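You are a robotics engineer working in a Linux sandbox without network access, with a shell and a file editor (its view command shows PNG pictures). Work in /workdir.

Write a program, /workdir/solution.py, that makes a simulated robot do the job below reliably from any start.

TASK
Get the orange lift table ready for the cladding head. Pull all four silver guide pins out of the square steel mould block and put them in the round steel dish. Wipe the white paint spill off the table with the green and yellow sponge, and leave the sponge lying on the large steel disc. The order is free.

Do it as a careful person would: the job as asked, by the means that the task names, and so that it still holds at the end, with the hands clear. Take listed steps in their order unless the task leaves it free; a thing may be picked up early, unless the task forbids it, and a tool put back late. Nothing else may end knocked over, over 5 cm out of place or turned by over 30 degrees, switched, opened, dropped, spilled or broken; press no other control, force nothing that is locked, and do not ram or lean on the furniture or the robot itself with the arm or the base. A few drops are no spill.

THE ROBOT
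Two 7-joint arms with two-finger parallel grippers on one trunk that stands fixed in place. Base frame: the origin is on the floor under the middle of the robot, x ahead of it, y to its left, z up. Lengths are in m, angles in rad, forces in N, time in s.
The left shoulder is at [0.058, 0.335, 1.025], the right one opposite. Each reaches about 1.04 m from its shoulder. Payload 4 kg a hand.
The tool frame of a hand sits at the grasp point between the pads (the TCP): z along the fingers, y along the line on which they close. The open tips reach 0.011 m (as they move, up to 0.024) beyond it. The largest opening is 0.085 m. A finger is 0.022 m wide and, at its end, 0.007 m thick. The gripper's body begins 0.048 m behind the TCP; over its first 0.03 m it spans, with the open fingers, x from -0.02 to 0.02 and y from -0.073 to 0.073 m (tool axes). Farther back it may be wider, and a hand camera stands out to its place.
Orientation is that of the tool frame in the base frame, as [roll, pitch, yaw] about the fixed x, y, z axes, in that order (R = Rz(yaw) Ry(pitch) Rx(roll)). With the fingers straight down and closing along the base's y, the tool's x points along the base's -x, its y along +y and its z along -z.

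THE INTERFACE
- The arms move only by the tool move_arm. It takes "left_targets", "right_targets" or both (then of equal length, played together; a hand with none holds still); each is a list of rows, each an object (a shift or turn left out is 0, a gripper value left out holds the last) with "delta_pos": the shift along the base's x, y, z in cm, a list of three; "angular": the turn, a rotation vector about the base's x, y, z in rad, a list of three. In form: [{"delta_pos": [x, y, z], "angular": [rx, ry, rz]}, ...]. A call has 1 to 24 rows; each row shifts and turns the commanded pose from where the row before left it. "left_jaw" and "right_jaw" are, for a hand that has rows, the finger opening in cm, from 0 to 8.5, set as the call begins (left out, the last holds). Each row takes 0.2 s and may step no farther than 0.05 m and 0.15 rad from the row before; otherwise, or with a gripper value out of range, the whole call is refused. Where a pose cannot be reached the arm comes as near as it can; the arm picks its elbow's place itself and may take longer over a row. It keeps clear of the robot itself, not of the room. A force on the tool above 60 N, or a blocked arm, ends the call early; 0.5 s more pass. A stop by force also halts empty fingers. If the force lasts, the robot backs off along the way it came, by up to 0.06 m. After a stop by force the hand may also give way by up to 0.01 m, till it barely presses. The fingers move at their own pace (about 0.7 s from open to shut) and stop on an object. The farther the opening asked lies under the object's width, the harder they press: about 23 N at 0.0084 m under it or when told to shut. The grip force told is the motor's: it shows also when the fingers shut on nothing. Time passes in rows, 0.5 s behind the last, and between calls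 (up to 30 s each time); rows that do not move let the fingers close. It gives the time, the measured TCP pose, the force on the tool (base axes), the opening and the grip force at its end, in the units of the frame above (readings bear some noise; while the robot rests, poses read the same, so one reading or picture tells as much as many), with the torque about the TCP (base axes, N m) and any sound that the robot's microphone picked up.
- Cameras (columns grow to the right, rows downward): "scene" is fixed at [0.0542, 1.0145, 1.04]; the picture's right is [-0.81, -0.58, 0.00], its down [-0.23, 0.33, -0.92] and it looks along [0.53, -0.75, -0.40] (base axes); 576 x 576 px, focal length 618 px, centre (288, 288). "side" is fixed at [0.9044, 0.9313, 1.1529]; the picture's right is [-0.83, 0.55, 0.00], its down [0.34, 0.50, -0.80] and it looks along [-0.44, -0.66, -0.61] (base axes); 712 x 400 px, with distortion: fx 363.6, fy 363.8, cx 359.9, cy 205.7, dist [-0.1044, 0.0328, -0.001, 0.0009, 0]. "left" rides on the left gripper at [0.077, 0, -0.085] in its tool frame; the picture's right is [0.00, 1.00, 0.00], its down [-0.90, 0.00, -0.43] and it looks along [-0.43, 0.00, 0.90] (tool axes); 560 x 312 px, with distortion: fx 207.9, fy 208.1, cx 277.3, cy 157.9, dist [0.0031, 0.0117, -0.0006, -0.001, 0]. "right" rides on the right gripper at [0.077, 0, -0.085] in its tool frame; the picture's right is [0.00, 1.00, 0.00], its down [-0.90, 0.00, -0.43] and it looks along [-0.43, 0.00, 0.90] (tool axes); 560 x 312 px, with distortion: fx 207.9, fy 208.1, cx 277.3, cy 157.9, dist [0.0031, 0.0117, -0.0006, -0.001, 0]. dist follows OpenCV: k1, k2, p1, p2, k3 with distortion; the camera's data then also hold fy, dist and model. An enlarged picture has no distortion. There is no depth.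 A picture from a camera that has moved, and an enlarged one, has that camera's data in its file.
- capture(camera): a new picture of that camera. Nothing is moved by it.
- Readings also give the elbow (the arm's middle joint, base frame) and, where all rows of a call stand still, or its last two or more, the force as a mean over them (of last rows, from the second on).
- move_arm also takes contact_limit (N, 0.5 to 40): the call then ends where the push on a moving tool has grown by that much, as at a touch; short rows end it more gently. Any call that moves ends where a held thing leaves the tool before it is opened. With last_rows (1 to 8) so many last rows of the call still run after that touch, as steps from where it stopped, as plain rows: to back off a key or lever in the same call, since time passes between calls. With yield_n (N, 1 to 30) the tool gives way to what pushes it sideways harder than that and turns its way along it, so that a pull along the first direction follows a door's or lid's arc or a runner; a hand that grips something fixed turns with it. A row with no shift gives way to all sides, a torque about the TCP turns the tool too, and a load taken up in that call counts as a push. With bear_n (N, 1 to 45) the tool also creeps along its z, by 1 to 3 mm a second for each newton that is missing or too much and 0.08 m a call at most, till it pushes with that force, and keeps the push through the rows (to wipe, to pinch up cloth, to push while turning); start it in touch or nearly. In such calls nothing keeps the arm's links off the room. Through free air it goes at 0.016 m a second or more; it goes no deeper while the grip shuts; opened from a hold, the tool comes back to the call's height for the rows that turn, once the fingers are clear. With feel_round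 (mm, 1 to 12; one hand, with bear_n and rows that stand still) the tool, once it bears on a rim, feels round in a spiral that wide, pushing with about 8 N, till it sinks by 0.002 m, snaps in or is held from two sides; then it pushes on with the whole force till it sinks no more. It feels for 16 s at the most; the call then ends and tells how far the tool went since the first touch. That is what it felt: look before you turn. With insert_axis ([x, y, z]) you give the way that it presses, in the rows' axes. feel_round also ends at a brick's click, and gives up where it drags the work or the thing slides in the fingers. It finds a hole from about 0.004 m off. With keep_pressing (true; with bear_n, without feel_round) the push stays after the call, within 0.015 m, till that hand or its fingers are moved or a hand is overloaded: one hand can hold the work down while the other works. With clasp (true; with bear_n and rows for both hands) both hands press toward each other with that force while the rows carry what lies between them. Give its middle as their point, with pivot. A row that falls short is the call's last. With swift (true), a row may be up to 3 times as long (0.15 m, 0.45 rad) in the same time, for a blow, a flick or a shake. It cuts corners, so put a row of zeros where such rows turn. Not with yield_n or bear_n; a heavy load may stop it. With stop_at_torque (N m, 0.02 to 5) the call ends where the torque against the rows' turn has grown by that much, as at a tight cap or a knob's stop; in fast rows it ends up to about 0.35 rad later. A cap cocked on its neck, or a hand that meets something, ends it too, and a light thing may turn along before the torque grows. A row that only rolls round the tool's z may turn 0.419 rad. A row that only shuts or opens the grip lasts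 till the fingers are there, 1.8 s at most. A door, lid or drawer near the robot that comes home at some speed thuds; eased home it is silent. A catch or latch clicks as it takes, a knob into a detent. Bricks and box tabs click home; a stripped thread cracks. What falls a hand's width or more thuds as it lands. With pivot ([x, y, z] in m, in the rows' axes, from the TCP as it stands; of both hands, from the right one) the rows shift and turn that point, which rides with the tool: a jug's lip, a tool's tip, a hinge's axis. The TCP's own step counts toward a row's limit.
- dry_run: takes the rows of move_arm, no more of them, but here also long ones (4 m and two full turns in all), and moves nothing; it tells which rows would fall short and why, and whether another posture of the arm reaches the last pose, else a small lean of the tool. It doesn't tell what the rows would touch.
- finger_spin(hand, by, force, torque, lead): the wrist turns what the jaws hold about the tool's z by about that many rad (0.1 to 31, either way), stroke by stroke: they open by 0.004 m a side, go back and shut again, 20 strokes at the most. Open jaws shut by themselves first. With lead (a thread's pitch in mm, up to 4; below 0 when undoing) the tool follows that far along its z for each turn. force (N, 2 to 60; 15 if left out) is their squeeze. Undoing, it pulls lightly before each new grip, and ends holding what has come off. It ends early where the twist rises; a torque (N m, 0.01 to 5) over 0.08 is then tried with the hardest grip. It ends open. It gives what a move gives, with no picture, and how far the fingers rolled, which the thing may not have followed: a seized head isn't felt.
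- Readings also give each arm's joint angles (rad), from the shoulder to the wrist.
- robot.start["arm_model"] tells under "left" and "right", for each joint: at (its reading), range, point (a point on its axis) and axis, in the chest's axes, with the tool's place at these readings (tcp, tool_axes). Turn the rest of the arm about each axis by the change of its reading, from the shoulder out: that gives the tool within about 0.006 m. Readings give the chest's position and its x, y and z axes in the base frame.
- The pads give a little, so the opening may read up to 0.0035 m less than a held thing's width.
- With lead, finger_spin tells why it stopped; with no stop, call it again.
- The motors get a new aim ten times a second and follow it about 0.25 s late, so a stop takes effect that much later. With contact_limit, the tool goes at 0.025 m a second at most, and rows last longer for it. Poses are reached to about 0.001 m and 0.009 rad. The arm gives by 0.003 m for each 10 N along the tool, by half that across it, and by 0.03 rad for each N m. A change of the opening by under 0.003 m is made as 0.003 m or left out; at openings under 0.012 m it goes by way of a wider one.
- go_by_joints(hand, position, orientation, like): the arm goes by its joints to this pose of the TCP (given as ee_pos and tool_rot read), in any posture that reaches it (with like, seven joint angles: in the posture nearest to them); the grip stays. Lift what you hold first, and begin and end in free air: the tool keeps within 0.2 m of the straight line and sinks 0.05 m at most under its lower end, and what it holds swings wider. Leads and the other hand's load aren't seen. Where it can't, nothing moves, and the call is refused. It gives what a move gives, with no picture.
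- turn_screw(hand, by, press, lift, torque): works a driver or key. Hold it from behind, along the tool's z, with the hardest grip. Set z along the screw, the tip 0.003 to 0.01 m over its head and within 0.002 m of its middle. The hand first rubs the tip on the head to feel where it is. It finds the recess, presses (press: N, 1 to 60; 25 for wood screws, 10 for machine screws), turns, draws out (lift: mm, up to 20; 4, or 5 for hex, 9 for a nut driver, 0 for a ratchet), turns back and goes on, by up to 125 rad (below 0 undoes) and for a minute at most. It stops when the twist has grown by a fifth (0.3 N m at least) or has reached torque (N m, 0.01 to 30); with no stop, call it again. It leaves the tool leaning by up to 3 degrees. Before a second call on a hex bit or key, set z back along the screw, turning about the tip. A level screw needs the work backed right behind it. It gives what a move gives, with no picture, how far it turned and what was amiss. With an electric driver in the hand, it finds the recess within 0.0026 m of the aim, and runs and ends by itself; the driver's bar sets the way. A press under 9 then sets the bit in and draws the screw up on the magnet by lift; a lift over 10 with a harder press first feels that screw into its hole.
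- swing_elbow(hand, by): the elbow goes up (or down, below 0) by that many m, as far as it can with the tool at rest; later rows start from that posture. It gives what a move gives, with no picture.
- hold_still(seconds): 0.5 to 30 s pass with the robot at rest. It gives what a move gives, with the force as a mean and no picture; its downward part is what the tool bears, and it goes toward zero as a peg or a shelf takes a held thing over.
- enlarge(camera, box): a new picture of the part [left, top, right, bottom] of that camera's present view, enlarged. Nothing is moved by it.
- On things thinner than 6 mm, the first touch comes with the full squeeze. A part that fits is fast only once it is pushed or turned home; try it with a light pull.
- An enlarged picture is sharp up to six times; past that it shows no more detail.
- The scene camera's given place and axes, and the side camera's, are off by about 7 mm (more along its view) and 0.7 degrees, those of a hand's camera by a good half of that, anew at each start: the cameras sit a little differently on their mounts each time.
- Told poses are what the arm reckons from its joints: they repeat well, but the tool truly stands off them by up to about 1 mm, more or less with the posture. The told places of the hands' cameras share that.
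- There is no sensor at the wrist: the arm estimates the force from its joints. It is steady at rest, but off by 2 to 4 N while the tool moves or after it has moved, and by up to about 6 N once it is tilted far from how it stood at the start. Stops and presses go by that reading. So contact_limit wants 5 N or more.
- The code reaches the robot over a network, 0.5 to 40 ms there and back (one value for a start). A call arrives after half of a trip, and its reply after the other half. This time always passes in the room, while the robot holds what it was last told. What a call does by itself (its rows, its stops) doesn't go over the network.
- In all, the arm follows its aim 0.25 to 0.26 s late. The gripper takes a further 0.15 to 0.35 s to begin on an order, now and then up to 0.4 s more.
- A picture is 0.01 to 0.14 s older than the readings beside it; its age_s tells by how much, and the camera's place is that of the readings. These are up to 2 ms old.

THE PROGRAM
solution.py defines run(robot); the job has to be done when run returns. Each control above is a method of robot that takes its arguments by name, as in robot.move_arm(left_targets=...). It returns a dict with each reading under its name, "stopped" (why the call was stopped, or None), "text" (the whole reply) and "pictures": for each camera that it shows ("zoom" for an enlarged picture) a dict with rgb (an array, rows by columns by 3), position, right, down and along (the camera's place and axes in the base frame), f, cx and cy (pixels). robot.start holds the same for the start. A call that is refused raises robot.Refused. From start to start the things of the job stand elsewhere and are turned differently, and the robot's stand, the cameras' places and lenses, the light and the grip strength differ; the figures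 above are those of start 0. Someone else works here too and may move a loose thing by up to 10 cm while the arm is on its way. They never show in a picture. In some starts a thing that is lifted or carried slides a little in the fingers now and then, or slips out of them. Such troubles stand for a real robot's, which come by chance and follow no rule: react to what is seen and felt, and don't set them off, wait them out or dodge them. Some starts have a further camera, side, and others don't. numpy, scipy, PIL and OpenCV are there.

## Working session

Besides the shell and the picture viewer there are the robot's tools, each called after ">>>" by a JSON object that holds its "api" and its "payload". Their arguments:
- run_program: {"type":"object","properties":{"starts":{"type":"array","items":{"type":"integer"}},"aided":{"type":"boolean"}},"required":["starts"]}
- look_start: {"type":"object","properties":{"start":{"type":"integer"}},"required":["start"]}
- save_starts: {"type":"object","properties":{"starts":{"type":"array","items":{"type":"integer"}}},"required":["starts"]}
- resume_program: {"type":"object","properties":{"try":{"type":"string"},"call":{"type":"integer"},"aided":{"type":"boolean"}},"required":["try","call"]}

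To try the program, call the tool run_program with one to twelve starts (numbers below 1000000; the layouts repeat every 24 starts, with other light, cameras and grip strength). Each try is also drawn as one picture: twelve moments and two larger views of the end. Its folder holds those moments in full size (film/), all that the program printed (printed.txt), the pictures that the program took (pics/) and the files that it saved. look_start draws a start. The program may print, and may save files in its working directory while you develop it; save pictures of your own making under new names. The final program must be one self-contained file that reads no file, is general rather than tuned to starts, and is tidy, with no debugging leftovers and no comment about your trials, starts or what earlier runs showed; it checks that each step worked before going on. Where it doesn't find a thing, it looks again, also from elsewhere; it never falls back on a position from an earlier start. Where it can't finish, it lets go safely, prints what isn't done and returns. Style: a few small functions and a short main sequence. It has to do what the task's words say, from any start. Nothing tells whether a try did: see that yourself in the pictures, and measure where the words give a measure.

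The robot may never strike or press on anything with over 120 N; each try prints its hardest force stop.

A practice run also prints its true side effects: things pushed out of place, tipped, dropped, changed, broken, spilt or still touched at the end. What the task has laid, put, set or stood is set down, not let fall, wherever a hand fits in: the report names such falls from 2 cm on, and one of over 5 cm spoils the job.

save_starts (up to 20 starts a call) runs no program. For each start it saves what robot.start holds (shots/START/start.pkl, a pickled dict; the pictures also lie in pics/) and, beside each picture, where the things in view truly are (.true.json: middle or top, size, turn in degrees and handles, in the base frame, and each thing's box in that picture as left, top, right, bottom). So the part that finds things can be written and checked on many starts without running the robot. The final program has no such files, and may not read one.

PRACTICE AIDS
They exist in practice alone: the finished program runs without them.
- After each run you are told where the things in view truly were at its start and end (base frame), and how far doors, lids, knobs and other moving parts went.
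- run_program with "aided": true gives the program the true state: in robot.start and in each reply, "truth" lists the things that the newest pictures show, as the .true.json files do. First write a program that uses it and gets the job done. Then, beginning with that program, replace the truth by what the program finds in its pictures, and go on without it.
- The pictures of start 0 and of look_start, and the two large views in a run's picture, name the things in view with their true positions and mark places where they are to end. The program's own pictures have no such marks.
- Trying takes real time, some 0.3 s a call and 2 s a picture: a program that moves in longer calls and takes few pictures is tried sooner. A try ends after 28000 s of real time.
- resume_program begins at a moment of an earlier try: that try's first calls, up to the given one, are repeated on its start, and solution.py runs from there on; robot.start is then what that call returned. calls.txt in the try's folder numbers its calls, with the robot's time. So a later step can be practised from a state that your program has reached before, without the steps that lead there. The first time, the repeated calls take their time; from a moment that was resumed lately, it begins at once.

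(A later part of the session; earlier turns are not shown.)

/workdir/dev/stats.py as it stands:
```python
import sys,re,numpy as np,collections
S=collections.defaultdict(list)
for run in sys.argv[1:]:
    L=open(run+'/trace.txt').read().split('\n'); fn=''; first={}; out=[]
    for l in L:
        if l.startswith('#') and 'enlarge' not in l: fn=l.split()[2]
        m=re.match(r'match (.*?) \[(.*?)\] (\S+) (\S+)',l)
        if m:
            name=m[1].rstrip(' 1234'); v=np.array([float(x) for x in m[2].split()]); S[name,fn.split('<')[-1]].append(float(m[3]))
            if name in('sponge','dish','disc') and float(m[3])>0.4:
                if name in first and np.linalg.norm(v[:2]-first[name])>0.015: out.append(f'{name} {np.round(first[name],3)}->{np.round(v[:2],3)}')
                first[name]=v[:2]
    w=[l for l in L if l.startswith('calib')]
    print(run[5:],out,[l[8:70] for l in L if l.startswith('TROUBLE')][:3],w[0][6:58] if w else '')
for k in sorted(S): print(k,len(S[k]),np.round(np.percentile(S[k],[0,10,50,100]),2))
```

>>> {"api": "run_program", "payload": {"starts": [120,121,122,123,124,125,126,127,128,129,130,131]}}

```text
start 120: the program ran to its end; ended at 325 s after 151 calls; force stops 0; side effects: none; picture: runs/013_start120/film.png
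truly, at the start (base frame, m): guide pin middle [0.571, 0.312, 0.564], turned -135.0 degrees; steel parts dish middle [0.348, 0.144, 0.536], turned -51.0 degrees; guide pin middle [0.466, 0.196, 0.564], turned -135.0 degrees; guide pin middle [0.672, 0.221, 0.564], turned -135.0 degrees; guide pin middle [0.568, 0.105, 0.564], turned -135.0 degrees; sponge middle [0.67, 0.586, 0.531]; large steel disc middle [0.775, 0.359, 0.526], turned -56.0 degrees; mould block middle [0.569, 0.209, 0.54], turned -132.0 degrees; lift table top middle [0.599, 0.256, 0.507], slid to -0.0 (shut -0.16, open 0.16)
truly, at the end (base frame, m): guide pin middle [0.348, 0.155, 0.538], turned -126.0 degrees; steel parts dish middle [0.348, 0.144, 0.536], turned -51.0 degrees; guide pin middle [0.359, 0.174, 0.539], turned -124.0 degrees; guide pin middle [0.334, 0.133, 0.539], turned -125.0 degrees; guide pin middle [0.318, 0.115, 0.539], turned -131.0 degrees; sponge middle [0.776, 0.356, 0.553]; large steel disc middle [0.775, 0.359, 0.526], turned -56.0 degrees; lift table top middle [0.599, 0.256, 0.507], slid to -0.0 (shut -0.16, open 0.16); mould block middle [0.569, 0.209, 0.54], turned -132.0 degrees
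truly, parts that move: lift table top slides from -160 (shut) to 160 (open) mm: -0 at the start, -0 to -0 on the way, -0 at the end; inner lift cross arm turns from -22 (shut) to 26 (open) degrees: -0 at the start, -0 to -0 on the way, -0 at the end; outer lift cross arm turns from -22 (shut) to 26 (open) degrees: -0 at the start, -0 to -0 on the way, -0 at the end; right screen wing turns from 0 (shut) to 47 (open) degrees: -0 at the start, -0 to -0 on the way, -0 at the end; lowering valve knob turns from 0 (shut) to 90 (open) degrees: 0 at the start, 0 to 0 on the way, 0 at the end; lift pump plunger slides from 0 (shut) to 40 (open) mm: -0 at the start, -0 to -0 on the way, -0 at the end; far outer jack crank turns from 0 (shut) to 1080 (open) degrees: -0 at the start, -0 to -0 on the way, -0 at the end; far inner jack crank turns from 0 (shut) to 1080 (open) degrees: -0 at the start, -0 to -0 on the way, -0 at the end
Done.

start 121: the program ran to its end; ended at 316 s after 151 calls; force stops 0; side effects: none; picture: runs/013_start121/film.png
truly, at the start (base frame, m): guide pin middle [0.606, 0.348, 0.564], turned -135.0 degrees; steel parts dish middle [0.412, 0.131, 0.536], turned 158.0 degrees; guide pin middle [0.502, 0.232, 0.564], turned -135.0 degrees; guide pin middle [0.707, 0.257, 0.564], turned -135.0 degrees; guide pin middle [0.603, 0.141, 0.564], turned -135.0 degrees; sponge middle [0.64, 0.542, 0.531]; large steel disc middle [0.824, 0.459, 0.526], turned 161.0 degrees; mould block middle [0.605, 0.244, 0.54], turned -132.0 degrees; lift table top middle [0.635, 0.292, 0.507], slid to -0.0 (shut -0.16, open 0.16)
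truly, at the end (base frame, m): guide pin middle [0.413, 0.145, 0.539], turned -121.0 degrees; steel parts dish middle [0.412, 0.131, 0.536], turned 158.0 degrees; guide pin middle [0.423, 0.169, 0.539], turned -123.0 degrees; guide pin middle [0.404, 0.125, 0.539], turned -124.0 degrees; guide pin middle [0.392, 0.107, 0.538], turned -127.0 degrees; sponge middle [0.825, 0.46, 0.553]; large steel disc middle [0.824, 0.459, 0.526], turned 161.0 degrees; lift table top middle [0.635, 0.292, 0.507], slid to -0.0 (shut -0.16, open 0.16); mould block middle [0.605, 0.244, 0.54], turned -132.0 degrees
truly, parts that move: lift table top slides from -160 (shut) to 160 (open) mm: -0 at the start, -0 to -0 on the way, -0 at the end; inner lift cross arm turns from -22 (shut) to 26 (open) degrees: -0 at the start, -0 to -0 on the way, -0 at the end; outer lift cross arm turns from -22 (shut) to 26 (open) degrees: -0 at the start, -0 to -0 on the way, -0 at the end; right screen wing turns from 0 (shut) to 47 (open) degrees: -0 at the start, -0 to -0 on the way, -0 at the end; lowering valve knob turns from 0 (shut) to 90 (open) degrees: 0 at the start, 0 to 0 on the way, 0 at the end; lift pump plunger slides from 0 (shut) to 40 (open) mm: -0 at the start, -0 to -0 on the way, -0 at the end; left screen wing turns from 0 (shut) to 25 (open) degrees: 0 at the start, 0 to 0 on the way, 0 at the end
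Done.

start 122: the program ran to its end; ended at 318 s after 151 calls; force stops 0; side effects: none; picture: runs/013_start122/film.png
truly, at the start (base frame, m): guide pin middle [0.571, 0.312, 0.564], turned -135.0 degrees; steel parts dish middle [0.336, 0.18, 0.536], turned -135.0 degrees; guide pin middle [0.466, 0.196, 0.564], turned -135.0 degrees; guide pin middle [0.672, 0.221, 0.564], turned -135.0 degrees; guide pin middle [0.568, 0.105, 0.564], turned -135.0 degrees; sponge middle [0.643, 0.565, 0.531]; large steel disc middle [0.797, 0.415, 0.526], turned -21.0 degrees; mould block middle [0.569, 0.209, 0.54], turned -132.0 degrees; lift table top middle [0.599, 0.256, 0.507], slid to -0.0 (shut -0.16, open 0.16)
truly, at the end (base frame, m): guide pin middle [0.341, 0.197, 0.538], turned 82.0 degrees; steel parts dish middle [0.336, 0.18, 0.536], turned -135.0 degrees; guide pin middle [0.347, 0.221, 0.539], turned -161.0 degrees; guide pin middle [0.328, 0.179, 0.538], turned -117.0 degrees; guide pin middle [0.319, 0.158, 0.538], turned -124.0 degrees; sponge middle [0.798, 0.416, 0.553]; large steel disc middle [0.797, 0.415, 0.526], turned -21.0 degrees; lift table top middle [0.599, 0.256, 0.507], slid to -0.0 (shut -0.16, open 0.16); mould block middle [0.569, 0.209, 0.54], turned -132.0 degrees
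truly, parts that move: lift table top slides from -160 (shut) to 160 (open) mm: -0 at the start, -0 to -0 on the way, -0 at the end; inner lift cross arm turns from -22 (shut) to 26 (open) degrees: -0 at the start, -0 to -0 on the way, -0 at the end; outer lift cross arm turns from -22 (shut) to 26 (open) degrees: -0 at the start, -0 to -0 on the way, -0 at the end; right screen wing turns from 0 (shut) to 47 (open) degrees: -0 at the start, -0 to -0 on the way, -0 at the end; lowering valve knob turns from 0 (shut) to 90 (open) degrees: 0 at the start, 0 to 0 on the way, 0 at the end; far inner jack crank turns from 0 (shut) to 1080 (open) degrees: -0 at the start, -0 to -0 on the way, -0 at the end; lift pump plunger slides from 0 (shut) to 40 (open) mm: -0 at the start, -0 to -0 on the way, -0 at the end; far outer jack crank turns from 0 (shut) to 1080 (open) degrees: -0 at the start, -0 to -0 on the way, -0 at the end
Done.

start 123: the program ran to its end; ended at 319 s after 152 calls; force stops 0; side effects: none; picture: runs/013_start123/film.png
truly, at the start (base frame, m): guide pin middle [0.571, 0.312, 0.564], turned -135.0 degrees; steel parts dish middle [0.346, 0.146, 0.536], turned -143.0 degrees; guide pin middle [0.466, 0.196, 0.564], turned -135.0 degrees; guide pin middle [0.672, 0.221, 0.564], turned -135.0 degrees; guide pin middle [0.568, 0.105, 0.564], turned -135.0 degrees; sponge middle [0.647, 0.384, 0.531]; large steel disc middle [0.818, 0.281, 0.526], turned -111.0 degrees; mould block middle [0.569, 0.209, 0.54], turned -132.0 degrees; lift table top middle [0.599, 0.256, 0.507], slid to -0.0 (shut -0.16, open 0.16)
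truly, at the end (base frame, m): guide pin middle [0.344, 0.155, 0.538], turned -125.0 degrees; steel parts dish middle [0.346, 0.146, 0.536], turned -143.0 degrees; guide pin middle [0.364, 0.185, 0.539], turned 72.0 degrees; guide pin middle [0.337, 0.135, 0.538], turned -128.0 degrees; guide pin middle [0.32, 0.116, 0.539], turned -127.0 degrees; sponge middle [0.821, 0.279, 0.553]; large steel disc middle [0.818, 0.281, 0.526], turned -111.0 degrees; mould block middle [0.569, 0.209, 0.54], turned -132.0 degrees; lift table top middle [0.599, 0.256, 0.507], slid to -0.0 (shut -0.16, open 0.16)
truly, parts that move: lift table top slides from -160 (shut) to 160 (open) mm: -0 at the start, -0 to -0 on the way, -0 at the end; inner lift cross arm turns from -22 (shut) to 26 (open) degrees: -0 at the start, -0 to -0 on the way, -0 at the end; outer lift cross arm turns from -22 (shut) to 26 (open) degrees: -0 at the start, -0 to -0 on the way, -0 at the end; right screen wing turns from 0 (shut) to 47 (open) degrees: -0 at the start, -0 to -0 on the way, -0 at the end; lowering valve knob turns from 0 (shut) to 90 (open) degrees: 0 at the start, 0 to 0 on the way, 0 at the end; left screen wing turns from 0 (shut) to 25 (open) degrees: 0 at the start, 0 to 0 on the way, 0 at the end
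Done.

start 124: the program ran to its end; ended at 322 s after 151 calls; force stops 0; side effects: none; picture: runs/013_start124/film.png
truly, at the start (base frame, m): guide pin middle [0.571, 0.312, 0.564], turned -135.0 degrees; steel parts dish middle [0.389, 0.293, 0.536], turned -140.0 degrees; guide pin middle [0.466, 0.196, 0.564], turned -135.0 degrees; guide pin middle [0.672, 0.221, 0.564], turned -135.0 degrees; guide pin middle [0.568, 0.105, 0.564], turned -135.0 degrees; sponge middle [0.621, 0.525, 0.531]; large steel disc middle [0.8, 0.33, 0.526], turned 36.0 degrees; mould block middle [0.569, 0.209, 0.54], turned -132.0 degrees; lift table top middle [0.599, 0.256, 0.507], slid to -0.0 (shut -0.16, open 0.16)
truly, at the end (base frame, m): guide pin middle [0.379, 0.258, 0.538], turned -102.0 degrees; steel parts dish middle [0.389, 0.293, 0.536], turned -140.0 degrees; guide pin middle [0.384, 0.327, 0.538], turned -98.0 degrees; guide pin middle [0.382, 0.285, 0.538], turned -99.0 degrees; guide pin middle [0.385, 0.306, 0.538], turned -100.0 degrees; sponge middle [0.801, 0.329, 0.553]; large steel disc middle [0.8, 0.33, 0.526], turned 36.0 degrees; lift table top middle [0.599, 0.256, 0.507], slid to -0.0 (shut -0.16, open 0.16); mould block middle [0.569, 0.209, 0.54], turned -132.0 degrees
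truly, parts that move: lift table top slides from -160 (shut) to 160 (open) mm: -0 at the start, -0 to -0 on the way, -0 at the end; inner lift cross arm turns from -22 (shut) to 26 (open) degrees: -0 at the start, -0 to -0 on the way, -0 at the end; outer lift cross arm turns from -22 (shut) to 26 (open) degrees: -0 at the start, -0 to -0 on the way, -0 at the end; right screen wing turns from 0 (shut) to 47 (open) degrees: -0 at the start, -0 to -0 on the way, -0 at the end; lowering valve knob turns from 0 (shut) to 90 (open) degrees: 0 at the start, 0 to 0 on the way, 0 at the end; lift ram rod slides from -80 (shut) to 160 (open) mm: -0 at the start, -0 to -0 on the way, -0 at the end; lift pump plunger slides from 0 (shut) to 40 (open) mm: -0 at the start, -0 to -0 on the way, -0 at the end; far inner jack crank turns from 0 (shut) to 1080 (open) degrees: -0 at the start, -0 to -0 on the way, -0 at the end
Done.

start 125: the program ran to its end; ended at 315 s after 151 calls; force stops 0; side effects: none; picture: runs/013_start125/film.png
truly, at the start (base frame, m): guide pin middle [0.606, 0.348, 0.564], turned -135.0 degrees; steel parts dish middle [0.39, 0.142, 0.536], turned -112.0 degrees; guide pin middle [0.502, 0.232, 0.564], turned -135.0 degrees; guide pin middle [0.707, 0.257, 0.564], turned -135.0 degrees; guide pin middle [0.603, 0.141, 0.564], turned -135.0 degrees; sponge middle [0.727, 0.602, 0.531]; large steel disc middle [0.826, 0.395, 0.526], turned 157.0 degrees; mould block middle [0.605, 0.244, 0.54], turned -132.0 degrees; lift table top middle [0.635, 0.292, 0.507], slid to -0.0 (shut -0.16, open 0.16)
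truly, at the end (base frame, m): guide pin middle [0.392, 0.158, 0.539], turned -121.0 degrees; steel parts dish middle [0.39, 0.142, 0.536], turned -112.0 degrees; guide pin middle [0.403, 0.177, 0.539], turned -122.0 degrees; guide pin middle [0.378, 0.13, 0.539], turned -122.0 degrees; guide pin middle [0.366, 0.114, 0.539], turned -125.0 degrees; sponge middle [0.827, 0.396, 0.553]; large steel disc middle [0.826, 0.395, 0.526], turned 157.0 degrees; lift table top middle [0.635, 0.292, 0.507], slid to -0.0 (shut -0.16, open 0.16); mould block middle [0.605, 0.244, 0.54], turned -132.0 degrees
truly, parts that move: lift table top slides from -160 (shut) to 160 (open) mm: -0 at the start, -0 to -0 on the way, -0 at the end; inner lift cross arm turns from -22 (shut) to 26 (open) degrees: -0 at the start, -0 to -0 on the way, -0 at the end; outer lift cross arm turns from -22 (shut) to 26 (open) degrees: -0 at the start, -0 to -0 on the way, -0 at the end; right screen wing turns from 0 (shut) to 47 (open) degrees: -0 at the start, -0 to -0 on the way, -0 at the end; lowering valve knob turns from 0 (shut) to 90 (open) degrees: 0 at the start, 0 to 0 on the way, 0 at the end; lift pump plunger slides from 0 (shut) to 40 (open) mm: -0 at the start, -0 to -0 on the way, -0 at the end; far outer jack crank turns from 0 (shut) to 1080 (open) degrees: -0 at the start, -0 to -0 on the way, -0 at the end; left screen wing turns from 0 (shut) to 25 (open) degrees: 0 at the start, 0 to 0 on the way, 0 at the end
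Done.

start 126: the program ran to its end; ended at 320 s after 151 calls; force stops 0; side effects: none; picture: runs/013_start126/film.png
truly, at the start (base frame, m): guide pin middle [0.571, 0.312, 0.564], turned -135.0 degrees; steel parts dish middle [0.286, 0.184, 0.536], turned -108.0 degrees; guide pin middle [0.466, 0.196, 0.564], turned -135.0 degrees; guide pin middle [0.672, 0.221, 0.564], turned -135.0 degrees; guide pin middle [0.568, 0.105, 0.564], turned -135.0 degrees; sponge middle [0.627, 0.517, 0.531]; large steel disc middle [0.802, 0.394, 0.526], turned 130.0 degrees; mould block middle [0.569, 0.209, 0.54], turned -132.0 degrees
truly, at the end (base frame, m): guide pin middle [0.289, 0.2, 0.538], turned -119.0 degrees; steel parts dish middle [0.286, 0.184, 0.536], turned -108.0 degrees; guide pin middle [0.297, 0.222, 0.538], turned -138.0 degrees; guide pin middle [0.271, 0.172, 0.539], turned -125.0 degrees; guide pin middle [0.255, 0.152, 0.539], turned -126.0 degrees; sponge middle [0.801, 0.395, 0.553]; large steel disc middle [0.802, 0.394, 0.526], turned 130.0 degrees; lift table top middle [0.599, 0.256, 0.507], slid to -0.0 (shut -0.16, open 0.16); mould block middle [0.569, 0.209, 0.54], turned -132.0 degrees
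truly, parts that move: lift table top slides from -160 (shut) to 160 (open) mm: -0 at the start, -0 to -0 on the way, -0 at the end; inner lift cross arm turns from -22 (shut) to 26 (open) degrees: -0 at the start, -0 to -0 on the way, -0 at the end; outer lift cross arm turns from -22 (shut) to 26 (open) degrees: -0 at the start, -0 to -0 on the way, -0 at the end; right screen wing turns from 0 (shut) to 47 (open) degrees: -0 at the start, -0 to -0 on the way, -0 at the end; lowering valve knob turns from 0 (shut) to 90 (open) degrees: 0 at the start, 0 to 0 on the way, 0 at the end; lift ram rod slides from -80 (shut) to 160 (open) mm: -0 at the start, -0 to -0 on the way, -0 at the end; lift pump plunger slides from 0 (shut) to 40 (open) mm: -0 at the start, -0 to -0 on the way, -0 at the end; left screen wing turns from 0 (shut) to 25 (open) degrees: 0 at the start, 0 to 0 on the way, 0 at the end
Done.

start 127: the program ran to its end; ended at 325 s after 151 calls; force stops 0; side effects: none; picture: runs/013_start127/film.png
truly, at the start (base frame, m): guide pin middle [0.571, 0.312, 0.564], turned -135.0 degrees; steel parts dish middle [0.401, 0.054, 0.536], turned -120.0 degrees; guide pin middle [0.466, 0.196, 0.564], turned -135.0 degrees; guide pin middle [0.672, 0.221, 0.564], turned -135.0 degrees; guide pin middle [0.568, 0.105, 0.564], turned -135.0 degrees; sponge middle [0.648, 0.605, 0.531]; large steel disc middle [0.863, 0.364, 0.526], turned -144.0 degrees; mould block middle [0.569, 0.209, 0.54], turned -132.0 degrees; lift table top middle [0.599, 0.256, 0.507], slid to -0.0 (shut -0.16, open 0.16)
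truly, at the end (base frame, m): guide pin middle [0.406, 0.066, 0.538], turned -135.0 degrees; steel parts dish middle [0.401, 0.054, 0.536], turned -120.0 degrees; guide pin middle [0.417, 0.087, 0.538], turned -128.0 degrees; guide pin middle [0.381, 0.06, 0.539], turned -131.0 degrees; guide pin middle [0.367, 0.039, 0.538], turned -131.0 degrees; sponge middle [0.864, 0.363, 0.553]; large steel disc middle [0.863, 0.364, 0.526], turned -144.0 degrees; lift table top middle [0.599, 0.256, 0.507], slid to -0.0 (shut -0.16, open 0.16); mould block middle [0.569, 0.209, 0.54], turned -132.0 degrees
truly, parts that move: lift table top slides from -160 (shut) to 160 (open) mm: -0 at the start, -0 to -0 on the way, -0 at the end; inner lift cross arm turns from -22 (shut) to 26 (open) degrees: -0 at the start, -0 to -0 on the way, -0 at the end; outer lift cross arm turns from -22 (shut) to 26 (open) degrees: -0 at the start, -0 to -0 on the way, -0 at the end; right screen wing turns from 0 (shut) to 47 (open) degrees: -0 at the start, -0 to -0 on the way, -0 at the end; far outer jack crank turns from 0 (shut) to 1080 (open) degrees: -0 at the start, -0 to -0 on the way, -0 at the end; far inner jack crank turns from 0 (shut) to 1080 (open) degrees: -0 at the start, -0 to -0 on the way, -0 at the end; lowering valve knob turns from 0 (shut) to 90 (open) degrees: 0 at the start, 0 to 0 on the way, 0 at the end; lift pump plunger slides from 0 (shut) to 40 (open) mm: -0 at the start, -0 to -0 on the way, -0 at the end
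Done.

start 128: the program ran to its end; ended at 308 s after 151 calls; force stops 0; side effects: none; picture: runs/013_start128/film.png
truly, at the start (base frame, m): guide pin middle [0.606, 0.277, 0.564], turned -135.0 degrees; steel parts dish middle [0.392, 0.235, 0.536], turned 49.0 degrees; guide pin middle [0.502, 0.161, 0.564], turned -135.0 degrees; guide pin middle [0.707, 0.186, 0.564], turned -135.0 degrees; guide pin middle [0.603, 0.07, 0.564], turned -135.0 degrees; sponge middle [0.745, 0.255, 0.531]; large steel disc middle [0.859, 0.398, 0.526], turned -87.0 degrees; mould block middle [0.605, 0.173, 0.54], turned -132.0 degrees; lift table top middle [0.635, 0.221, 0.507], slid to -0.0 (shut -0.16, open 0.16)
truly, at the end (base frame, m): guide pin middle [0.378, 0.196, 0.538], turned -115.0 degrees; steel parts dish middle [0.392, 0.235, 0.536], turned 49.0 degrees; guide pin middle [0.4, 0.28, 0.539], turned 83.0 degrees; guide pin middle [0.385, 0.23, 0.538], turned -110.0 degrees; guide pin middle [0.393, 0.252, 0.538], turned -104.0 degrees; sponge middle [0.865, 0.4, 0.553]; large steel disc middle [0.859, 0.398, 0.526], turned -87.0 degrees; lift table top middle [0.635, 0.221, 0.507], slid to -0.0 (shut -0.16, open 0.16); mould block middle [0.605, 0.173, 0.54], turned -132.0 degrees
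truly, parts that move: lift table top slides from -160 (shut) to 160 (open) mm: -0 at the start, -0 to -0 on the way, -0 at the end; inner lift cross arm turns from -22 (shut) to 26 (open) degrees: -0 at the start, -0 to -0 on the way, -0 at the end; outer lift cross arm turns from -22 (shut) to 26 (open) degrees: -0 at the start, -0 to -0 on the way, -0 at the end; right screen wing turns from 0 (shut) to 47 (open) degrees: -0 at the start, -0 to -0 on the way, -0 at the end; lowering valve knob turns from 0 (shut) to 90 (open) degrees: 0 at the start, 0 to 0 on the way, 0 at the end; lift ram rod slides from -80 (shut) to 160 (open) mm: -0 at the start, -0 to -0 on the way, -0 at the end; left screen wing turns from 0 (shut) to 25 (open) degrees: 0 at the start, 0 to 0 on the way, 0 at the end; lift pump plunger slides from 0 (shut) to 40 (open) mm: -0 at the start, -0 to -0 on the way, -0 at the end
Done.

start 129: the program ran to its end; ended at 316 s after 151 calls; force stops 0; side effects: none; picture: runs/013_start129/film.png
truly, at the start (base frame, m): guide pin middle [0.571, 0.312, 0.564], turned -135.0 degrees; steel parts dish middle [0.315, 0.148, 0.536], turned 31.0 degrees; guide pin middle [0.466, 0.196, 0.564], turned -135.0 degrees; guide pin middle [0.672, 0.221, 0.564], turned -135.0 degrees; guide pin middle [0.568, 0.105, 0.564], turned -135.0 degrees; sponge middle [0.813, 0.484, 0.531]; large steel disc middle [0.639, 0.547, 0.526], turned -63.0 degrees; mould block middle [0.569, 0.209, 0.54], turned -132.0 degrees; lift table top middle [0.599, 0.256, 0.507], slid to -0.0 (shut -0.16, open 0.16)
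truly, at the end (base frame, m): guide pin middle [0.317, 0.16, 0.538], turned -129.0 degrees; steel parts dish middle [0.315, 0.148, 0.536], turned 31.0 degrees; guide pin middle [0.329, 0.177, 0.539], turned -126.0 degrees; guide pin middle [0.301, 0.144, 0.538], turned -127.0 degrees; guide pin middle [0.285, 0.119, 0.539], turned -134.0 degrees; sponge middle [0.639, 0.549, 0.553]; large steel disc middle [0.639, 0.547, 0.526], turned -63.0 degrees; lift table top middle [0.599, 0.256, 0.507], slid to -0.0 (shut -0.16, open 0.16); mould block middle [0.569, 0.209, 0.54], turned -132.0 degrees
truly, parts that move: lift table top slides from -160 (shut) to 160 (open) mm: -0 at the start, -0 to -0 on the way, -0 at the end; outer lift cross arm turns from -22 (shut) to 26 (open) degrees: -0 at the start, -0 to -0 on the way, -0 at the end; right screen wing turns from 0 (shut) to 47 (open) degrees: -0 at the start, -0 to -0 on the way, -0 at the end; lowering valve knob turns from 0 (shut) to 90 (open) degrees: 0 at the start, 0 to 0 on the way, 0 at the end; left screen wing turns from 0 (shut) to 25 (open) degrees: 0 at the start, 0 to 0 on the way, 0 at the end; lift pump plunger slides from 0 (shut) to 40 (open) mm: -0 at the start, -0 to -0 on the way, -0 at the end; far inner jack crank turns from 0 (shut) to 1080 (open) degrees: -0 at the start, -0 to -0 on the way, -0 at the end; far outer jack crank turns from 0 (shut) to 1080 (open) degrees: -0 at the start, -0 to -0 on the way, -0 at the end
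Done.

start 130: the program ran to its end; ended at 338 s after 160 calls; force stops 0; side effects: none; picture: runs/013_start130/film.png
truly, at the start (base frame, m): guide pin middle [0.606, 0.277, 0.564], turned -135.0 degrees; steel parts dish middle [0.344, 0.117, 0.536], turned 31.0 degrees; guide pin middle [0.502, 0.161, 0.564], turned -135.0 degrees; guide pin middle [0.707, 0.186, 0.564], turned -135.0 degrees; guide pin middle [0.603, 0.07, 0.564], turned -135.0 degrees; sponge middle [0.656, 0.538, 0.531]; large steel disc middle [0.815, 0.38, 0.526], turned 64.0 degrees; mould block middle [0.605, 0.173, 0.54], turned -132.0 degrees; lift table top middle [0.635, 0.221, 0.507], slid to -0.0 (shut -0.16, open 0.16)
truly, at the end (base frame, m): guide pin middle [0.346, 0.128, 0.538], turned -127.0 degrees; steel parts dish middle [0.344, 0.117, 0.536], turned 31.0 degrees; guide pin middle [0.358, 0.15, 0.539], turned -133.0 degrees; guide pin middle [0.333, 0.109, 0.539], turned -132.0 degrees; guide pin middle [0.317, 0.094, 0.539], turned -136.0 degrees; sponge middle [0.816, 0.377, 0.553]; large steel disc middle [0.815, 0.38, 0.526], turned 64.0 degrees; lift table top middle [0.635, 0.221, 0.507], slid to -0.0 (shut -0.16, open 0.16); mould block middle [0.605, 0.173, 0.54], turned -132.0 degrees
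truly, parts that move: lift table top slides from -160 (shut) to 160 (open) mm: -0 at the start, -0 to -0 on the way, -0 at the end; inner lift cross arm turns from -22 (shut) to 26 (open) degrees: -0 at the start, -0 to -0 on the way, -0 at the end; outer lift cross arm turns from -22 (shut) to 26 (open) degrees: -0 at the start, -0 to -0 on the way, -0 at the end; right screen wing turns from 0 (shut) to 47 (open) degrees: -0 at the start, -0 to -0 on the way, -0 at the end; lowering valve knob turns from 0 (shut) to 90 (open) degrees: 0 at the start, 0 to 0 on the way, 0 at the end; far inner jack crank turns from 0 (shut) to 1080 (open) degrees: -0 at the start, -0 to -0 on the way, -0 at the end; far outer jack crank turns from 0 (shut) to 1080 (open) degrees: -0 at the start, -0 to -0 on the way, -0 at the end; lift pump plunger slides from 0 (shut) to 40 (open) mm: -0 at the start, -0 to -0 on the way, -0 at the end
move_pin: the pin 3 did not come along
Done.

start 131: the program ran to its end; ended at 316 s after 151 calls; force stops 0; side effects: none; picture: runs/013_start131/film.png
truly, at the start (base frame, m): guide pin middle [0.571, 0.312, 0.564], turned -135.0 degrees; steel parts dish middle [0.356, 0.126, 0.536], turned -50.0 degrees; guide pin middle [0.466, 0.196, 0.564], turned -135.0 degrees; guide pin middle [0.672, 0.221, 0.564], turned -135.0 degrees; guide pin middle [0.568, 0.105, 0.564], turned -135.0 degrees; sponge middle [0.658, 0.456, 0.531]; large steel disc middle [0.797, 0.329, 0.526], turned -178.0 degrees; lift table top middle [0.599, 0.256, 0.507], slid to -0.0 (shut -0.16, open 0.16); mould block middle [0.569, 0.209, 0.54], turned -132.0 degrees
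truly, at the end (base frame, m): guide pin middle [0.361, 0.142, 0.539], turned -135.0 degrees; steel parts dish middle [0.356, 0.126, 0.536], turned -50.0 degrees; guide pin middle [0.379, 0.166, 0.538], turned 64.0 degrees; guide pin middle [0.347, 0.123, 0.539], turned -125.0 degrees; guide pin middle [0.334, 0.104, 0.538], turned -133.0 degrees; sponge middle [0.798, 0.328, 0.553]; large steel disc middle [0.797, 0.329, 0.526], turned -178.0 degrees; lift table top middle [0.599, 0.256, 0.507], slid to -0.0 (shut -0.16, open 0.16); mould block middle [0.569, 0.209, 0.54], turned -132.0 degrees
truly, parts that move: lift table top slides from -160 (shut) to 160 (open) mm: -0 at the start, -0 to -0 on the way, -0 at the end; inner lift cross arm turns from -22 (shut) to 26 (open) degrees: -0 at the start, -0 to -0 on the way, -0 at the end; outer lift cross arm turns from -22 (shut) to 26 (open) degrees: -0 at the start, -0 to -0 on the way, -0 at the end; right screen wing turns from 0 (shut) to 47 (open) degrees: -0 at the start, -0 to -0 on the way, -0 at the end; left screen wing turns from 0 (shut) to 25 (open) degrees: 0 at the start, 0 to 0 on the way, 0 at the end; lift pump plunger slides from 0 (shut) to 40 (open) mm: -0 at the start, -0 to -0 on the way, -0 at the end
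Done.
```

```bash
cd /workdir; for r in 013_start130 010_start58; do grep -B3 -m1 TROUBLE runs/$r/trace.txt | cut -c1-260; done; python dev/stats.py runs/013* | cut -c1-200; grep -l 'left the tool' runs/00*/trace.txt runs/00*/printed.txt runs/010*/trace.txt 2>/dev/null; grep -h 'dish change' runs/013*/trace.txt | awk '{print $3}' | sort -n | head -8 | tr '\n' ' '; for r in runs/013*; do echo -n "${r#*start}: "; grep "lower<set_down.*'contact_limit': 6" $r/trace.txt | sed -E 's/.*\} \[[^,]*, [^,]*, ([0-9.]*)\].* w ([0-9.]*) .*/\1/' | tr '\n' ' '; grep -h '^paint' $r/trace.txt | tr '\n' ' '; echo; done
```

```text
#66 132.7 jaw<take<pull_pin 2 {'left_jaw': 0.0} [0.5978, 0.2764, 0.5963] [3.14, -0.52, -0.11] F [0.5, 0.9, 3.4] w 0.021 22.4  
#67 134.9 take<pull_pin<fetch_pin 9 {'contact_limit': 30} [0.5976, 0.2765, 0.6364] [3.14, -0.52, -0.108] F [0.4, 0.7, 2.5] w 0.0 18.6 stopped in row 9 (left hand): the held thing left the tool; the commanded pose is now the measured one 
#68 136.4 jaw<take<pull_pin 2 {'left_jaw': 3.0} [0.5976, 0.2765, 0.6364] [3.14, -0.52, -0.108] F [0.4, 0.7, 2.5] w 0.03 0.2  
TROUBLE move_pin the pin 3 did not come along
#56 106.0 jaw<take<pull_pin 2 {'left_jaw': 0.0} [0.5992, 0.2778, 0.5938] [-3.138, -0.52, -0.101] F [1.2, 1.8, 0.1] w 0.021 43.1  
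#57 107.9 take<pull_pin<move_pin 9 {'contact_limit': 30} [0.5993, 0.2784, 0.6264] [-3.14, -0.52, -0.1] F [2.3, 1.2, -0.7] w 0.0 33.4 stopped in row 8 (left hand): the held thing left the tool; the commanded pose is now the measured one 
#58 109.4 jaw<take<pull_pin 2 {'left_jaw': 3.0} [0.599, 0.2785, 0.6263] [-3.14, -0.52, -0.1] F [2.3, 1.3, -0.6] w 0.03 0.1  
TROUBLE move_pin the thing did not come along
013_start120 ['sponge [0.67  0.585]->[0.775 0.355]'] [] [ 0.5685  0.2079  0.5643 -0.0021  0.0035 -0.0075] [-
013_start121 ['sponge [0.642 0.541]->[0.826 0.458]'] [] [ 0.6042  0.2418  0.5631 -0.0021  0.      0.0092] [ 
013_start122 ['sponge [0.642 0.567]->[0.798 0.416]'] [] [ 0.5689  0.2084  0.5634 -0.0006 -0.0048  0.0029] [-
013_start123 ['sponge [0.649 0.384]->[0.823 0.276]'] [] [0.5697 0.2067 0.5633 0.0044 0.0075 0.0065] [ 0.    
013_start124 ['sponge [0.621 0.522]->[0.802 0.328]'] [] [ 0.57    0.2077  0.5646 -0.0055 -0.0009  0.0074] [ 
013_start125 ['sponge [0.728 0.603]->[0.827 0.397]'] [] [ 0.6041  0.2451  0.5642 -0.0016  0.0041  0.0028] [ 
013_start126 ['sponge [0.629 0.518]->[0.802 0.396]'] [] [0.5697 0.2098 0.564  0.0016 0.0003 0.0067] [-0.    
013_start127 ['sponge [0.639 0.577]->[0.646 0.603]', 'sponge [0.649 0.605]->[0.864 0.362]'] [] [ 0.5684  0.2079  0.564  -0.0024  0.0043  0.0036] [ 
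013_start128 ['sponge [0.746 0.252]->[0.866 0.399]'] [] [ 0.6061  0.1729  0.5629  0.0087  0.0045 -0.0102] [-
013_start129 ['sponge [0.815 0.483]->[0.638 0.549]'] [] [ 0.5681  0.2084  0.5643  0.0036 -0.006  -0.0007] [ 
013_start130 ['sponge [0.656 0.534]->[0.816 0.375]'] ['move_pin the pin 3 did not come along'] [ 0.6046  0.1717  0.5641  0.0016  0.0024 -0.0037] [ 
013_start131 ['sponge [0.658 0.457]->[0.798 0.328]'] [] [ 0.5687  0.2082  0.564  -0.0019  0.0005  0.005 ] [-
('disc', 'find') 48 [0.76 0.82 0.88 0.91]
('disc', 'overviews') 12 [0.89 0.89 0.9  0.92]
('dish', 'find') 108 [0.83 0.88 0.92 0.94]
('dish', 'overviews') 12 [0.73 0.75 0.88 0.9 ]
('mould block', 'calibrate') 60 [0.81 0.88 0.91 0.94]
('mould block', 'find_table') 12 [0.9  0.9  0.92 0.92]
('pin', 'see_head') 49 [0.26 0.31 0.36 0.5 ]
('sponge', 'clear_spill') 12 [0.88 0.9  0.92 0.94]
('sponge', 'find') 72 [0.88 0.9  0.96 0.98]
('sponge', 'overviews') 24 [0.58 0.71 0.93 0.95]
('table', 'find_table') 12 [0.72 0.74 0.8  0.86]
('table', 'overviews') 12 [0.68 0.69 0.75 0.82]
runs/010_start58/trace.txt
0.044 0.063 0.07 0.074 0.077 0.078 0.082 0.083 120: 0.5726 0.5711 0.5751 0.5761 0.5685 paint [9355] paint [9879, 22] paint [13] paint [27] 
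121: 0.5741 0.5721 0.5755 0.5757 0.5699 paint [10248, 42, 22, 15] paint [10203] paint [13] paint [36] 
122: 0.5708 0.5707 0.576 0.5766 0.5711 paint [9510, 27, 9] paint [10129, 22] paint [36] paint [22] 
123: 0.5703 0.5708 0.5754 0.5762 0.5724 paint [10048, 641, 76, 33, 27, 15, 9, 9] paint [10161] paint [] paint [] 
124: 0.5722 0.5716 0.5745 0.5748 0.5734 paint [10390, 1332, 171, 85, 31, 9] paint [10174, 4] paint [18] paint [18] 
125: 0.5713 0.572 0.5742 0.5758 0.5744 paint [9942, 18] paint [9965, 13] paint [18] paint [18] 
126: 0.5726 0.5716 0.5725 0.5736 0.5687 paint [9283, 63, 38] paint [10161, 27] paint [9] paint [22] 
127: 0.5722 0.5698 0.571 0.5742 0.5704 paint [9594] paint [10125, 22] paint [9] paint [27] 
128: 0.5706 0.5701 0.575 0.5696 0.569 paint [8750, 47, 42, 24, 24, 22, 9, 9] paint [10190] paint [27] paint [27] 
129: 0.5706 0.5712 0.5742 0.5754 0.5714 paint [9479, 9, 9] paint [10172, 13] paint [22] paint [13] 
130: 0.5705 0.5706 0.5753 0.5765 0.5727 paint [9373] paint [10147, 22] paint [27] paint [22] 
131: 0.5726 0.5718 0.5747 0.5763 0.5727 paint [9306] paint [10140, 22] paint [9] paint [9] 
```

```bash
cd /workdir && wc -l dev/main.py && cat dev/mk.sh && cat dev/tail.py && sed -n 1,260p dev/main.py
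```

```text
772 dev/main.py
#!/bin/bash
# mk.sh [experiment file]
cd /workdir; cat dev/main.py $1 dev/tail.py > solution.py

# ---- dev tail
import time as _time
np.set_printoptions(precision=4, suppress=True, linewidth=200)
_LOG = open('trace.txt', 'w')
def TRACE(*a):
    print(*[round(float(x), 3) if isinstance(x, (float, np.floating)) else x for x in a], file=_LOG, flush=True)
class _Spy:
    def __init__(s, r): s._r = r; s.start = r.start; s.Refused = r.Refused; s.n = 0
    def __getattr__(s, name):
        f = getattr(s._r, name)
        def g(**k):
            t0 = _time.time(); r = f(**k); s.n += 1; s.wall = getattr(s, 'wall', {}) if 'wall' in s.__dict__ else {}; s.wall[name] = s.wall.get(name, 0) + _time.time() - t0
            if name == 'move_arm':
                import inspect
                st = [x.function for x in inspect.stack()[1:8] if x.function not in ('follow', 'go', 'reach', 'run', '_run', '<module>', '<lambda>')][:3]
                o = {a: b for a, b in k.items() if 'targets' not in a and a != 'insert_axis'}
                TRACE(f'#{s.n}', r['time_s'], '<'.join(st), len(k.get('left_targets', [])), o or '', r['left_ee_pos'], r['left_tool_rot'], 'F', r['left_force'], 'w', r['left_width'], r['left_gripper_force'], r['stopped'] or '', r.get('sound', ''))
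                extra = [l for l in r['text'].split('\n') if not l.startswith(('left_', 'right_', 'chest', 'time_s', 'left joints', 'right joints')) and l != r['stopped']]
                if extra: TRACE('   TEXT', extra)
            else: TRACE(f'#{s.n}', name, k)
            return r
        return g
_run = run
def run(robot):
    s = _Spy(robot); t0 = _time.time(); _run(s); TRACE('WALL', _time.time() - t0, s.wall, 'cpu', _time.process_time())
"""Gets the lift table ready: guide pins into the dish, spill wiped, sponge on the disc.

The left arm does the work and finds everything with its own camera. An attitude of the
hand is (yaw, tilt, roll): yaw is the heading of its camera side, and tilt swings the
fingers from straight down toward that heading. Lengths are in m, angles in rad.
"""
from dataclasses import dataclass, replace
from itertools import product
from typing import Callable

import cv2
import numpy as np
from scipy.ndimage import map_coordinates
from scipy.optimize import minimize
from scipy.spatial import cKDTree
from scipy.spatial.transform import Rotation

UP = np.array([0.0, 0.0, 1.0])
SHOULDER = np.array([0.058, 0.335, 1.025])
WRIST_TO_TCP = 0.31
CAMERA_PLACE = np.array([0.077, 0.0, -0.085])   # in the tool frame
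CAMERA_PITCH = 0.445                            # between its axis and the tool's z
FINGER_LINE = 0.06                              # the fingers show from this far under its axis on
RIGHT_HAND_REST = np.array([0.33, -0.30, 0.92])
OPEN = 0.085
TRAVEL_HEIGHT = 0.145                           # of the TCP over the table
TRIES = 5

PIN_INSET, PIN_TILT = 0.022, 0.52
HEAD_IN_HAND = np.array([0.002, 0.0, 0.013])    # the middle of a held pin's head, in the tool frame
HEAD_WHEN_LAID = np.array([0.012, 0.0, 0.034])  # from the middle of its lane, as its other end touches
LANES = 0.031, -0.031, 0.011, -0.011            # side by side in the dish
DISH_FLOOR = 0.014                              # over the table
SPONGE_OPENING, SPONGE_JAW, WIPE_FORCE = 0.075, 0.04, 8
PAINT_GRAIN, SPECK = 0.0015, 6e-5                # a speck (m2) is a drop or a scratch, no spill


class Trouble(Exception):
    """A step did not work."""


# ---------------------------------------------------------------- the things and their looks

def redness(rgb):
    return (rgb[..., 0] - rgb[..., 1]) / (rgb[..., 0] + 5)


def steel(rgb):
    return np.clip((0.48 - redness(rgb)) / 0.16, 0, 1)


def orange(rgb):
    return 1 - steel(rgb)


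def green(rgb):
    r, g, b = np.moveaxis(rgb, -1, 0)
    return np.clip(((g - r) / (g + 5) - 0.1) / 0.15, 0, 1) * np.clip((b / (g + 5) - 0.2) / 0.1, 0, 1)


def yellow(rgb):
    return steel(rgb) * np.clip((0.74 - rgb[..., 2] / (rgb[..., 1] + 5)) / 0.1, 0, 1)


def brightness(rgb):
    return np.log(rgb[..., 1] + 15)


def edge(d):
    return -d * np.exp(-d * d)


def dark_line(d):
    return (2 * d * d - 1) * np.exp(-d * d)


@dataclass(eq=False)
class Thing:
    """A prism whose top is a rounded rectangle; `pos` is the middle of that top."""
    name: str
    half: tuple
    corner: float
    height: float
    colour: Callable = steel
    profile: Callable = edge      # how the colour runs across the outline
    grain: float = 0.003          # the detail at which the outline is sought
    least: float = 0.55           # the contrast at which it counts as seen
    taper: float = 0.0            # by how much the wall draws in at the foot
    pos: np.ndarray = None
    yaw: float = 0.0
    contrast: float = 0.0

    @property
    def is_round(self):
        return self.corner == self.half[0]

    def distance(self, xy):
        """Signed distance of points from the outline, seen from above."""
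        q = np.abs(turned(xy - self.pos[:2], -self.yaw)) - self.half + self.corner
        return np.linalg.norm(np.maximum(q, 0), axis=-1) + np.minimum(q.max(-1), 0) - self.corner

    def gap(self, points):
        return np.maximum(self.distance(points[..., :2]), points[..., 2] - self.pos[2])


TABLE = Thing("table", (0.348, 0.241), 0.005, 0.0, orange, grain=0.008, least=0.35)
BLOCK = Thing("mould block", (0.1, 0.09), 0.002, 0.05)
DISH = Thing("dish", (0.075, 0.075), 0.075, 0.042, taper=0.014)
DISC = Thing("disc", (0.066, 0.066), 0.066, 0.022)
SPONGE = Thing("sponge", (0.045, 0.03), 0.008, 0.032, green, least=0.5)
PIN_HEAD = Thing("pin", (0.01, 0.01), 0.01, 0.078, brightness, dark_line, 0.0004, 0.1)
STANDING_PIN = Thing("pin", (0.0105, 0.0105), 0.0105, 0.058, grain=0.0015)
LYING_PIN = Thing("pin", (0.029, 0.0085), 0.002, 0.009, grain=0.002, least=0.5)
PIN_ON_BLOCK = Thing("pin", (0.028, 0.0075), 0.002, 0.009, brightness, dark_line, 0.0015, 0.2)


def turned(xy, yaw):
    c, s = np.cos(yaw), np.sin(yaw)
    return np.asarray(xy) @ np.array([[c, s], [-s, c]])


def at_height(xy, z):
    return np.concatenate([xy, np.full(np.shape(xy)[:-1] + (1,), z)], axis=-1)


def heading(offset):
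    return np.arctan2(offset[..., 1], offset[..., 0])


def grid(radius, step):
    line = np.arange(-int(radius / step), int(radius / step) + 1) * step
    return np.stack(np.meshgrid(line, line), -1)


def ground(picture, z):
    """The place at this height that each pixel shows."""
    v, u = np.indices(picture["rgb"].shape[:2])[..., None] + 0.5
    rays = picture["f"] * picture["along"] + (u - picture["cx"]) * picture["right"] + (v - picture["cy"]) * picture["down"]
    return picture["position"][:2] + rays[..., :2] * (z - picture["position"][2]) / np.minimum(rays[..., 2:], -1e-3)


def masked(picture, surface, covers=(), margin=0.006):
    """The picture, marked to count only on that surface where neither the covers nor the fingers hide it."""
    mask = surface.distance(ground(picture, surface.pos[2])) < -margin
    mask[max(int(picture["cy"] + FINGER_LINE * picture["f"]), 0):] = False
    for thing, part in product(covers, (0, 0.5, 1)):
        mask &= thing.distance(ground(picture, thing.pos[2] - part * thing.height)) > 0.005 - part * thing.taper
    return {**picture, "mask": mask}


def sample(picture, layer, points):
    """A layer of the picture where these points show; NaN outside the picture and its mask."""
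    ray = points - picture["position"]
    scale = picture["f"] / np.maximum(ray @ picture["along"], 1e-3)
    pixel = [picture["cy"] + scale * (ray @ picture["down"]) - 0.5,
             picture["cx"] + scale * (ray @ picture["right"]) - 0.5]
    return map_coordinates(np.where(picture.get("mask", True), layer, np.nan), pixel, order=1, cval=np.nan)


def outline_kernel(thing, yaw):
    """Places round a thing's middle, with weights for the two sides of its outline."""
    xy = grid(np.hypot(*thing.half) + 4 * thing.grain, thing.grain)
    weight = thing.profile(replace(thing, pos=np.zeros(3), yaw=yaw).distance(xy) / (1.7 * thing.grain))
    sides = [np.where(side > 0.02, side, 0).astype("f4") for side in (weight, -weight)]
    return xy, [side / side.sum() for side in sides]


def contrast(view, sides, weigh):
    """The contrast across the part of an outline that shows. It fades where that part is small."""
    shown = [weigh(np.isfinite(view).astype("f4"), side) + 1e-3 for side in sides]
    inner, outer = [weigh(np.nan_to_num(view), side) / part for side, part in zip(sides, shown)]
    return (inner - outer) * np.minimum(np.minimum(*shown) / 0.45, 1)


def match(picture, thing, centre, radius, heights):
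    """The thing where its outline fits the picture best, or None if it fits nowhere.

    Given several heights, it also tells the height from the size that the thing shows."""
    blur = 0.5 * thing.grain * picture["f"] / np.linalg.norm(picture["position"] - [*centre[:2], heights[0]])
    layer = cv2.GaussianBlur(thing.colour(picture["rgb"].astype("f4")), (0, 0), blur)
    xy = centre[:2] + grid(radius + np.hypot(*thing.half), thing.grain)
    near = np.linalg.norm(xy - centre[:2], axis=-1) < radius
    yaws = [0.0] if thing.is_round else np.arange(0, np.pi, 0.07)
    kernels = [outline_kernel(thing, yaw)[1] for yaw in yaws]
    best, guess = -np.inf, None
    for z in heights:
        view = sample(picture, layer, at_height(xy, z))
        for yaw, sides in zip(yaws, kernels):
            score = contrast(view, sides, lambda a, b: cv2.filter2D(a, -1, b, borderType=cv2.BORDER_CONSTANT))[near]
            if score.max() > best:
                best, guess = score.max(), np.array([*xy[near][score.argmax()], z, yaw])

    offsets, sides = outline_kernel(thing, 0.0)
    steps = thing.grain * np.array([1, 1, 3 * (len(heights) > 1), (len(yaws) > 1) / thing.half[0]])

    def misfit(change):
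        x, y, z, yaw = guess + steps * change
        return -contrast(sample(picture, layer, at_height(turned(offsets, yaw) + [x, y], z)), sides, np.vdot)

    fit = minimize(misfit, np.zeros(4), method="Nelder-Mead",
                   options=dict(initial_simplex=np.eye(5, 4), xatol=0.02, fatol=1e-4))
    pose = guess + steps * fit.x
    TRACE('match', thing.name, pose, -fit.fun, best)
    return replace(thing, pos=pose[:3], yaw=pose[3], contrast=-fit.fun) if min(best + 0.1, -fit.fun) > thing.least else None


# ---------------------------------------------------------------- the hand

def rotation(att):
    yaw, tilt, roll = np.moveaxis(np.asarray(att, float), -1, 0)
    return Rotation.from_euler("xyz", np.stack([np.pi + roll, -tilt, yaw], -1))


def in_reach(pos, att):
    wrist = pos - WRIST_TO_TCP * rotation(att).apply(UP) - SHOULDER
    return ((np.linalg.norm(wrist, axis=-1) < 0.722) & (np.linalg.norm(wrist[..., :2], axis=-1) > 0.27)
            & (np.abs(att[0] - heading(wrist)) < 2.1))


def hand_points(opening):
    """Points all over the fingers, knuckles, body and camera, in the tool frame."""
    y = opening / 2
    boxes = [(-0.011, 0.011, y, y + 0.007, 0.0, 0.023), (-0.011, 0.011, y, y + 0.013, -0.012, 0.012),
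             (-0.02, 0.02, y, y + 0.032, -0.04, -0.016), (-0.02, 0.02, 0.0, 0.073, -0.08, -0.048),
             (-0.055, -0.033, 0.0, 0.016, -0.124, -0.083), (0.065, 0.095, 0.0, 0.014, -0.115, -0.082),
             (-0.036, 0.08, 0.0, 0.04, -0.16, -0.125)]
    side = np.array([p for b in boxes for p in product(np.linspace(*b[:2], 3), np.linspace(*b[2:4], 3), b[4:])])
    return np.vstack([side, side * [1, -1, 1]])


class Hand:
    """The left hand and its camera."""

    def __init__(self, robot):
        self.robot, self.reading = robot, robot.start
        self.lens = robot.start["pictures"]["left"]
        self.mount_error = np.zeros(3)

    @property
    def pos(self):
        return np.array(self.reading["left_ee_pos"])

    @property
    def att(self):
        """The yaw is counted on as the wrist is wound, so that no turn runs into its stop."""
        roll, pitch, yaw = self.reading["left_tool_rot"]
        joints = self.reading["left_joint angles"]
        wound = -joints[0] - joints[6]
        return np.array([wound + (yaw - wound + np.pi) % (2 * np.pi) - np.pi, -pitch, roll % (2 * np.pi) - np.pi])

    @property
    def holding(self):
        return self.reading["left_gripper_force"] > 2 and self.reading["left_width"] > 0.008

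    def follow(self, points, att=None, **options):
        """Goes through the points, one a row. Returns why it was stopped, or None."""
        shifts = np.diff([self.pos, *points], axis=0) * 100
        turns = rotation(np.linspace(self.att, self.att if att is None else att, len(points) + 1))
        turns = (turns[1:] * turns[:-1].inv()).as_rotvec()
        rows = [dict(delta_pos=s.tolist(), angular=t.tolist()) for s, t in zip(shifts, turns)]
```

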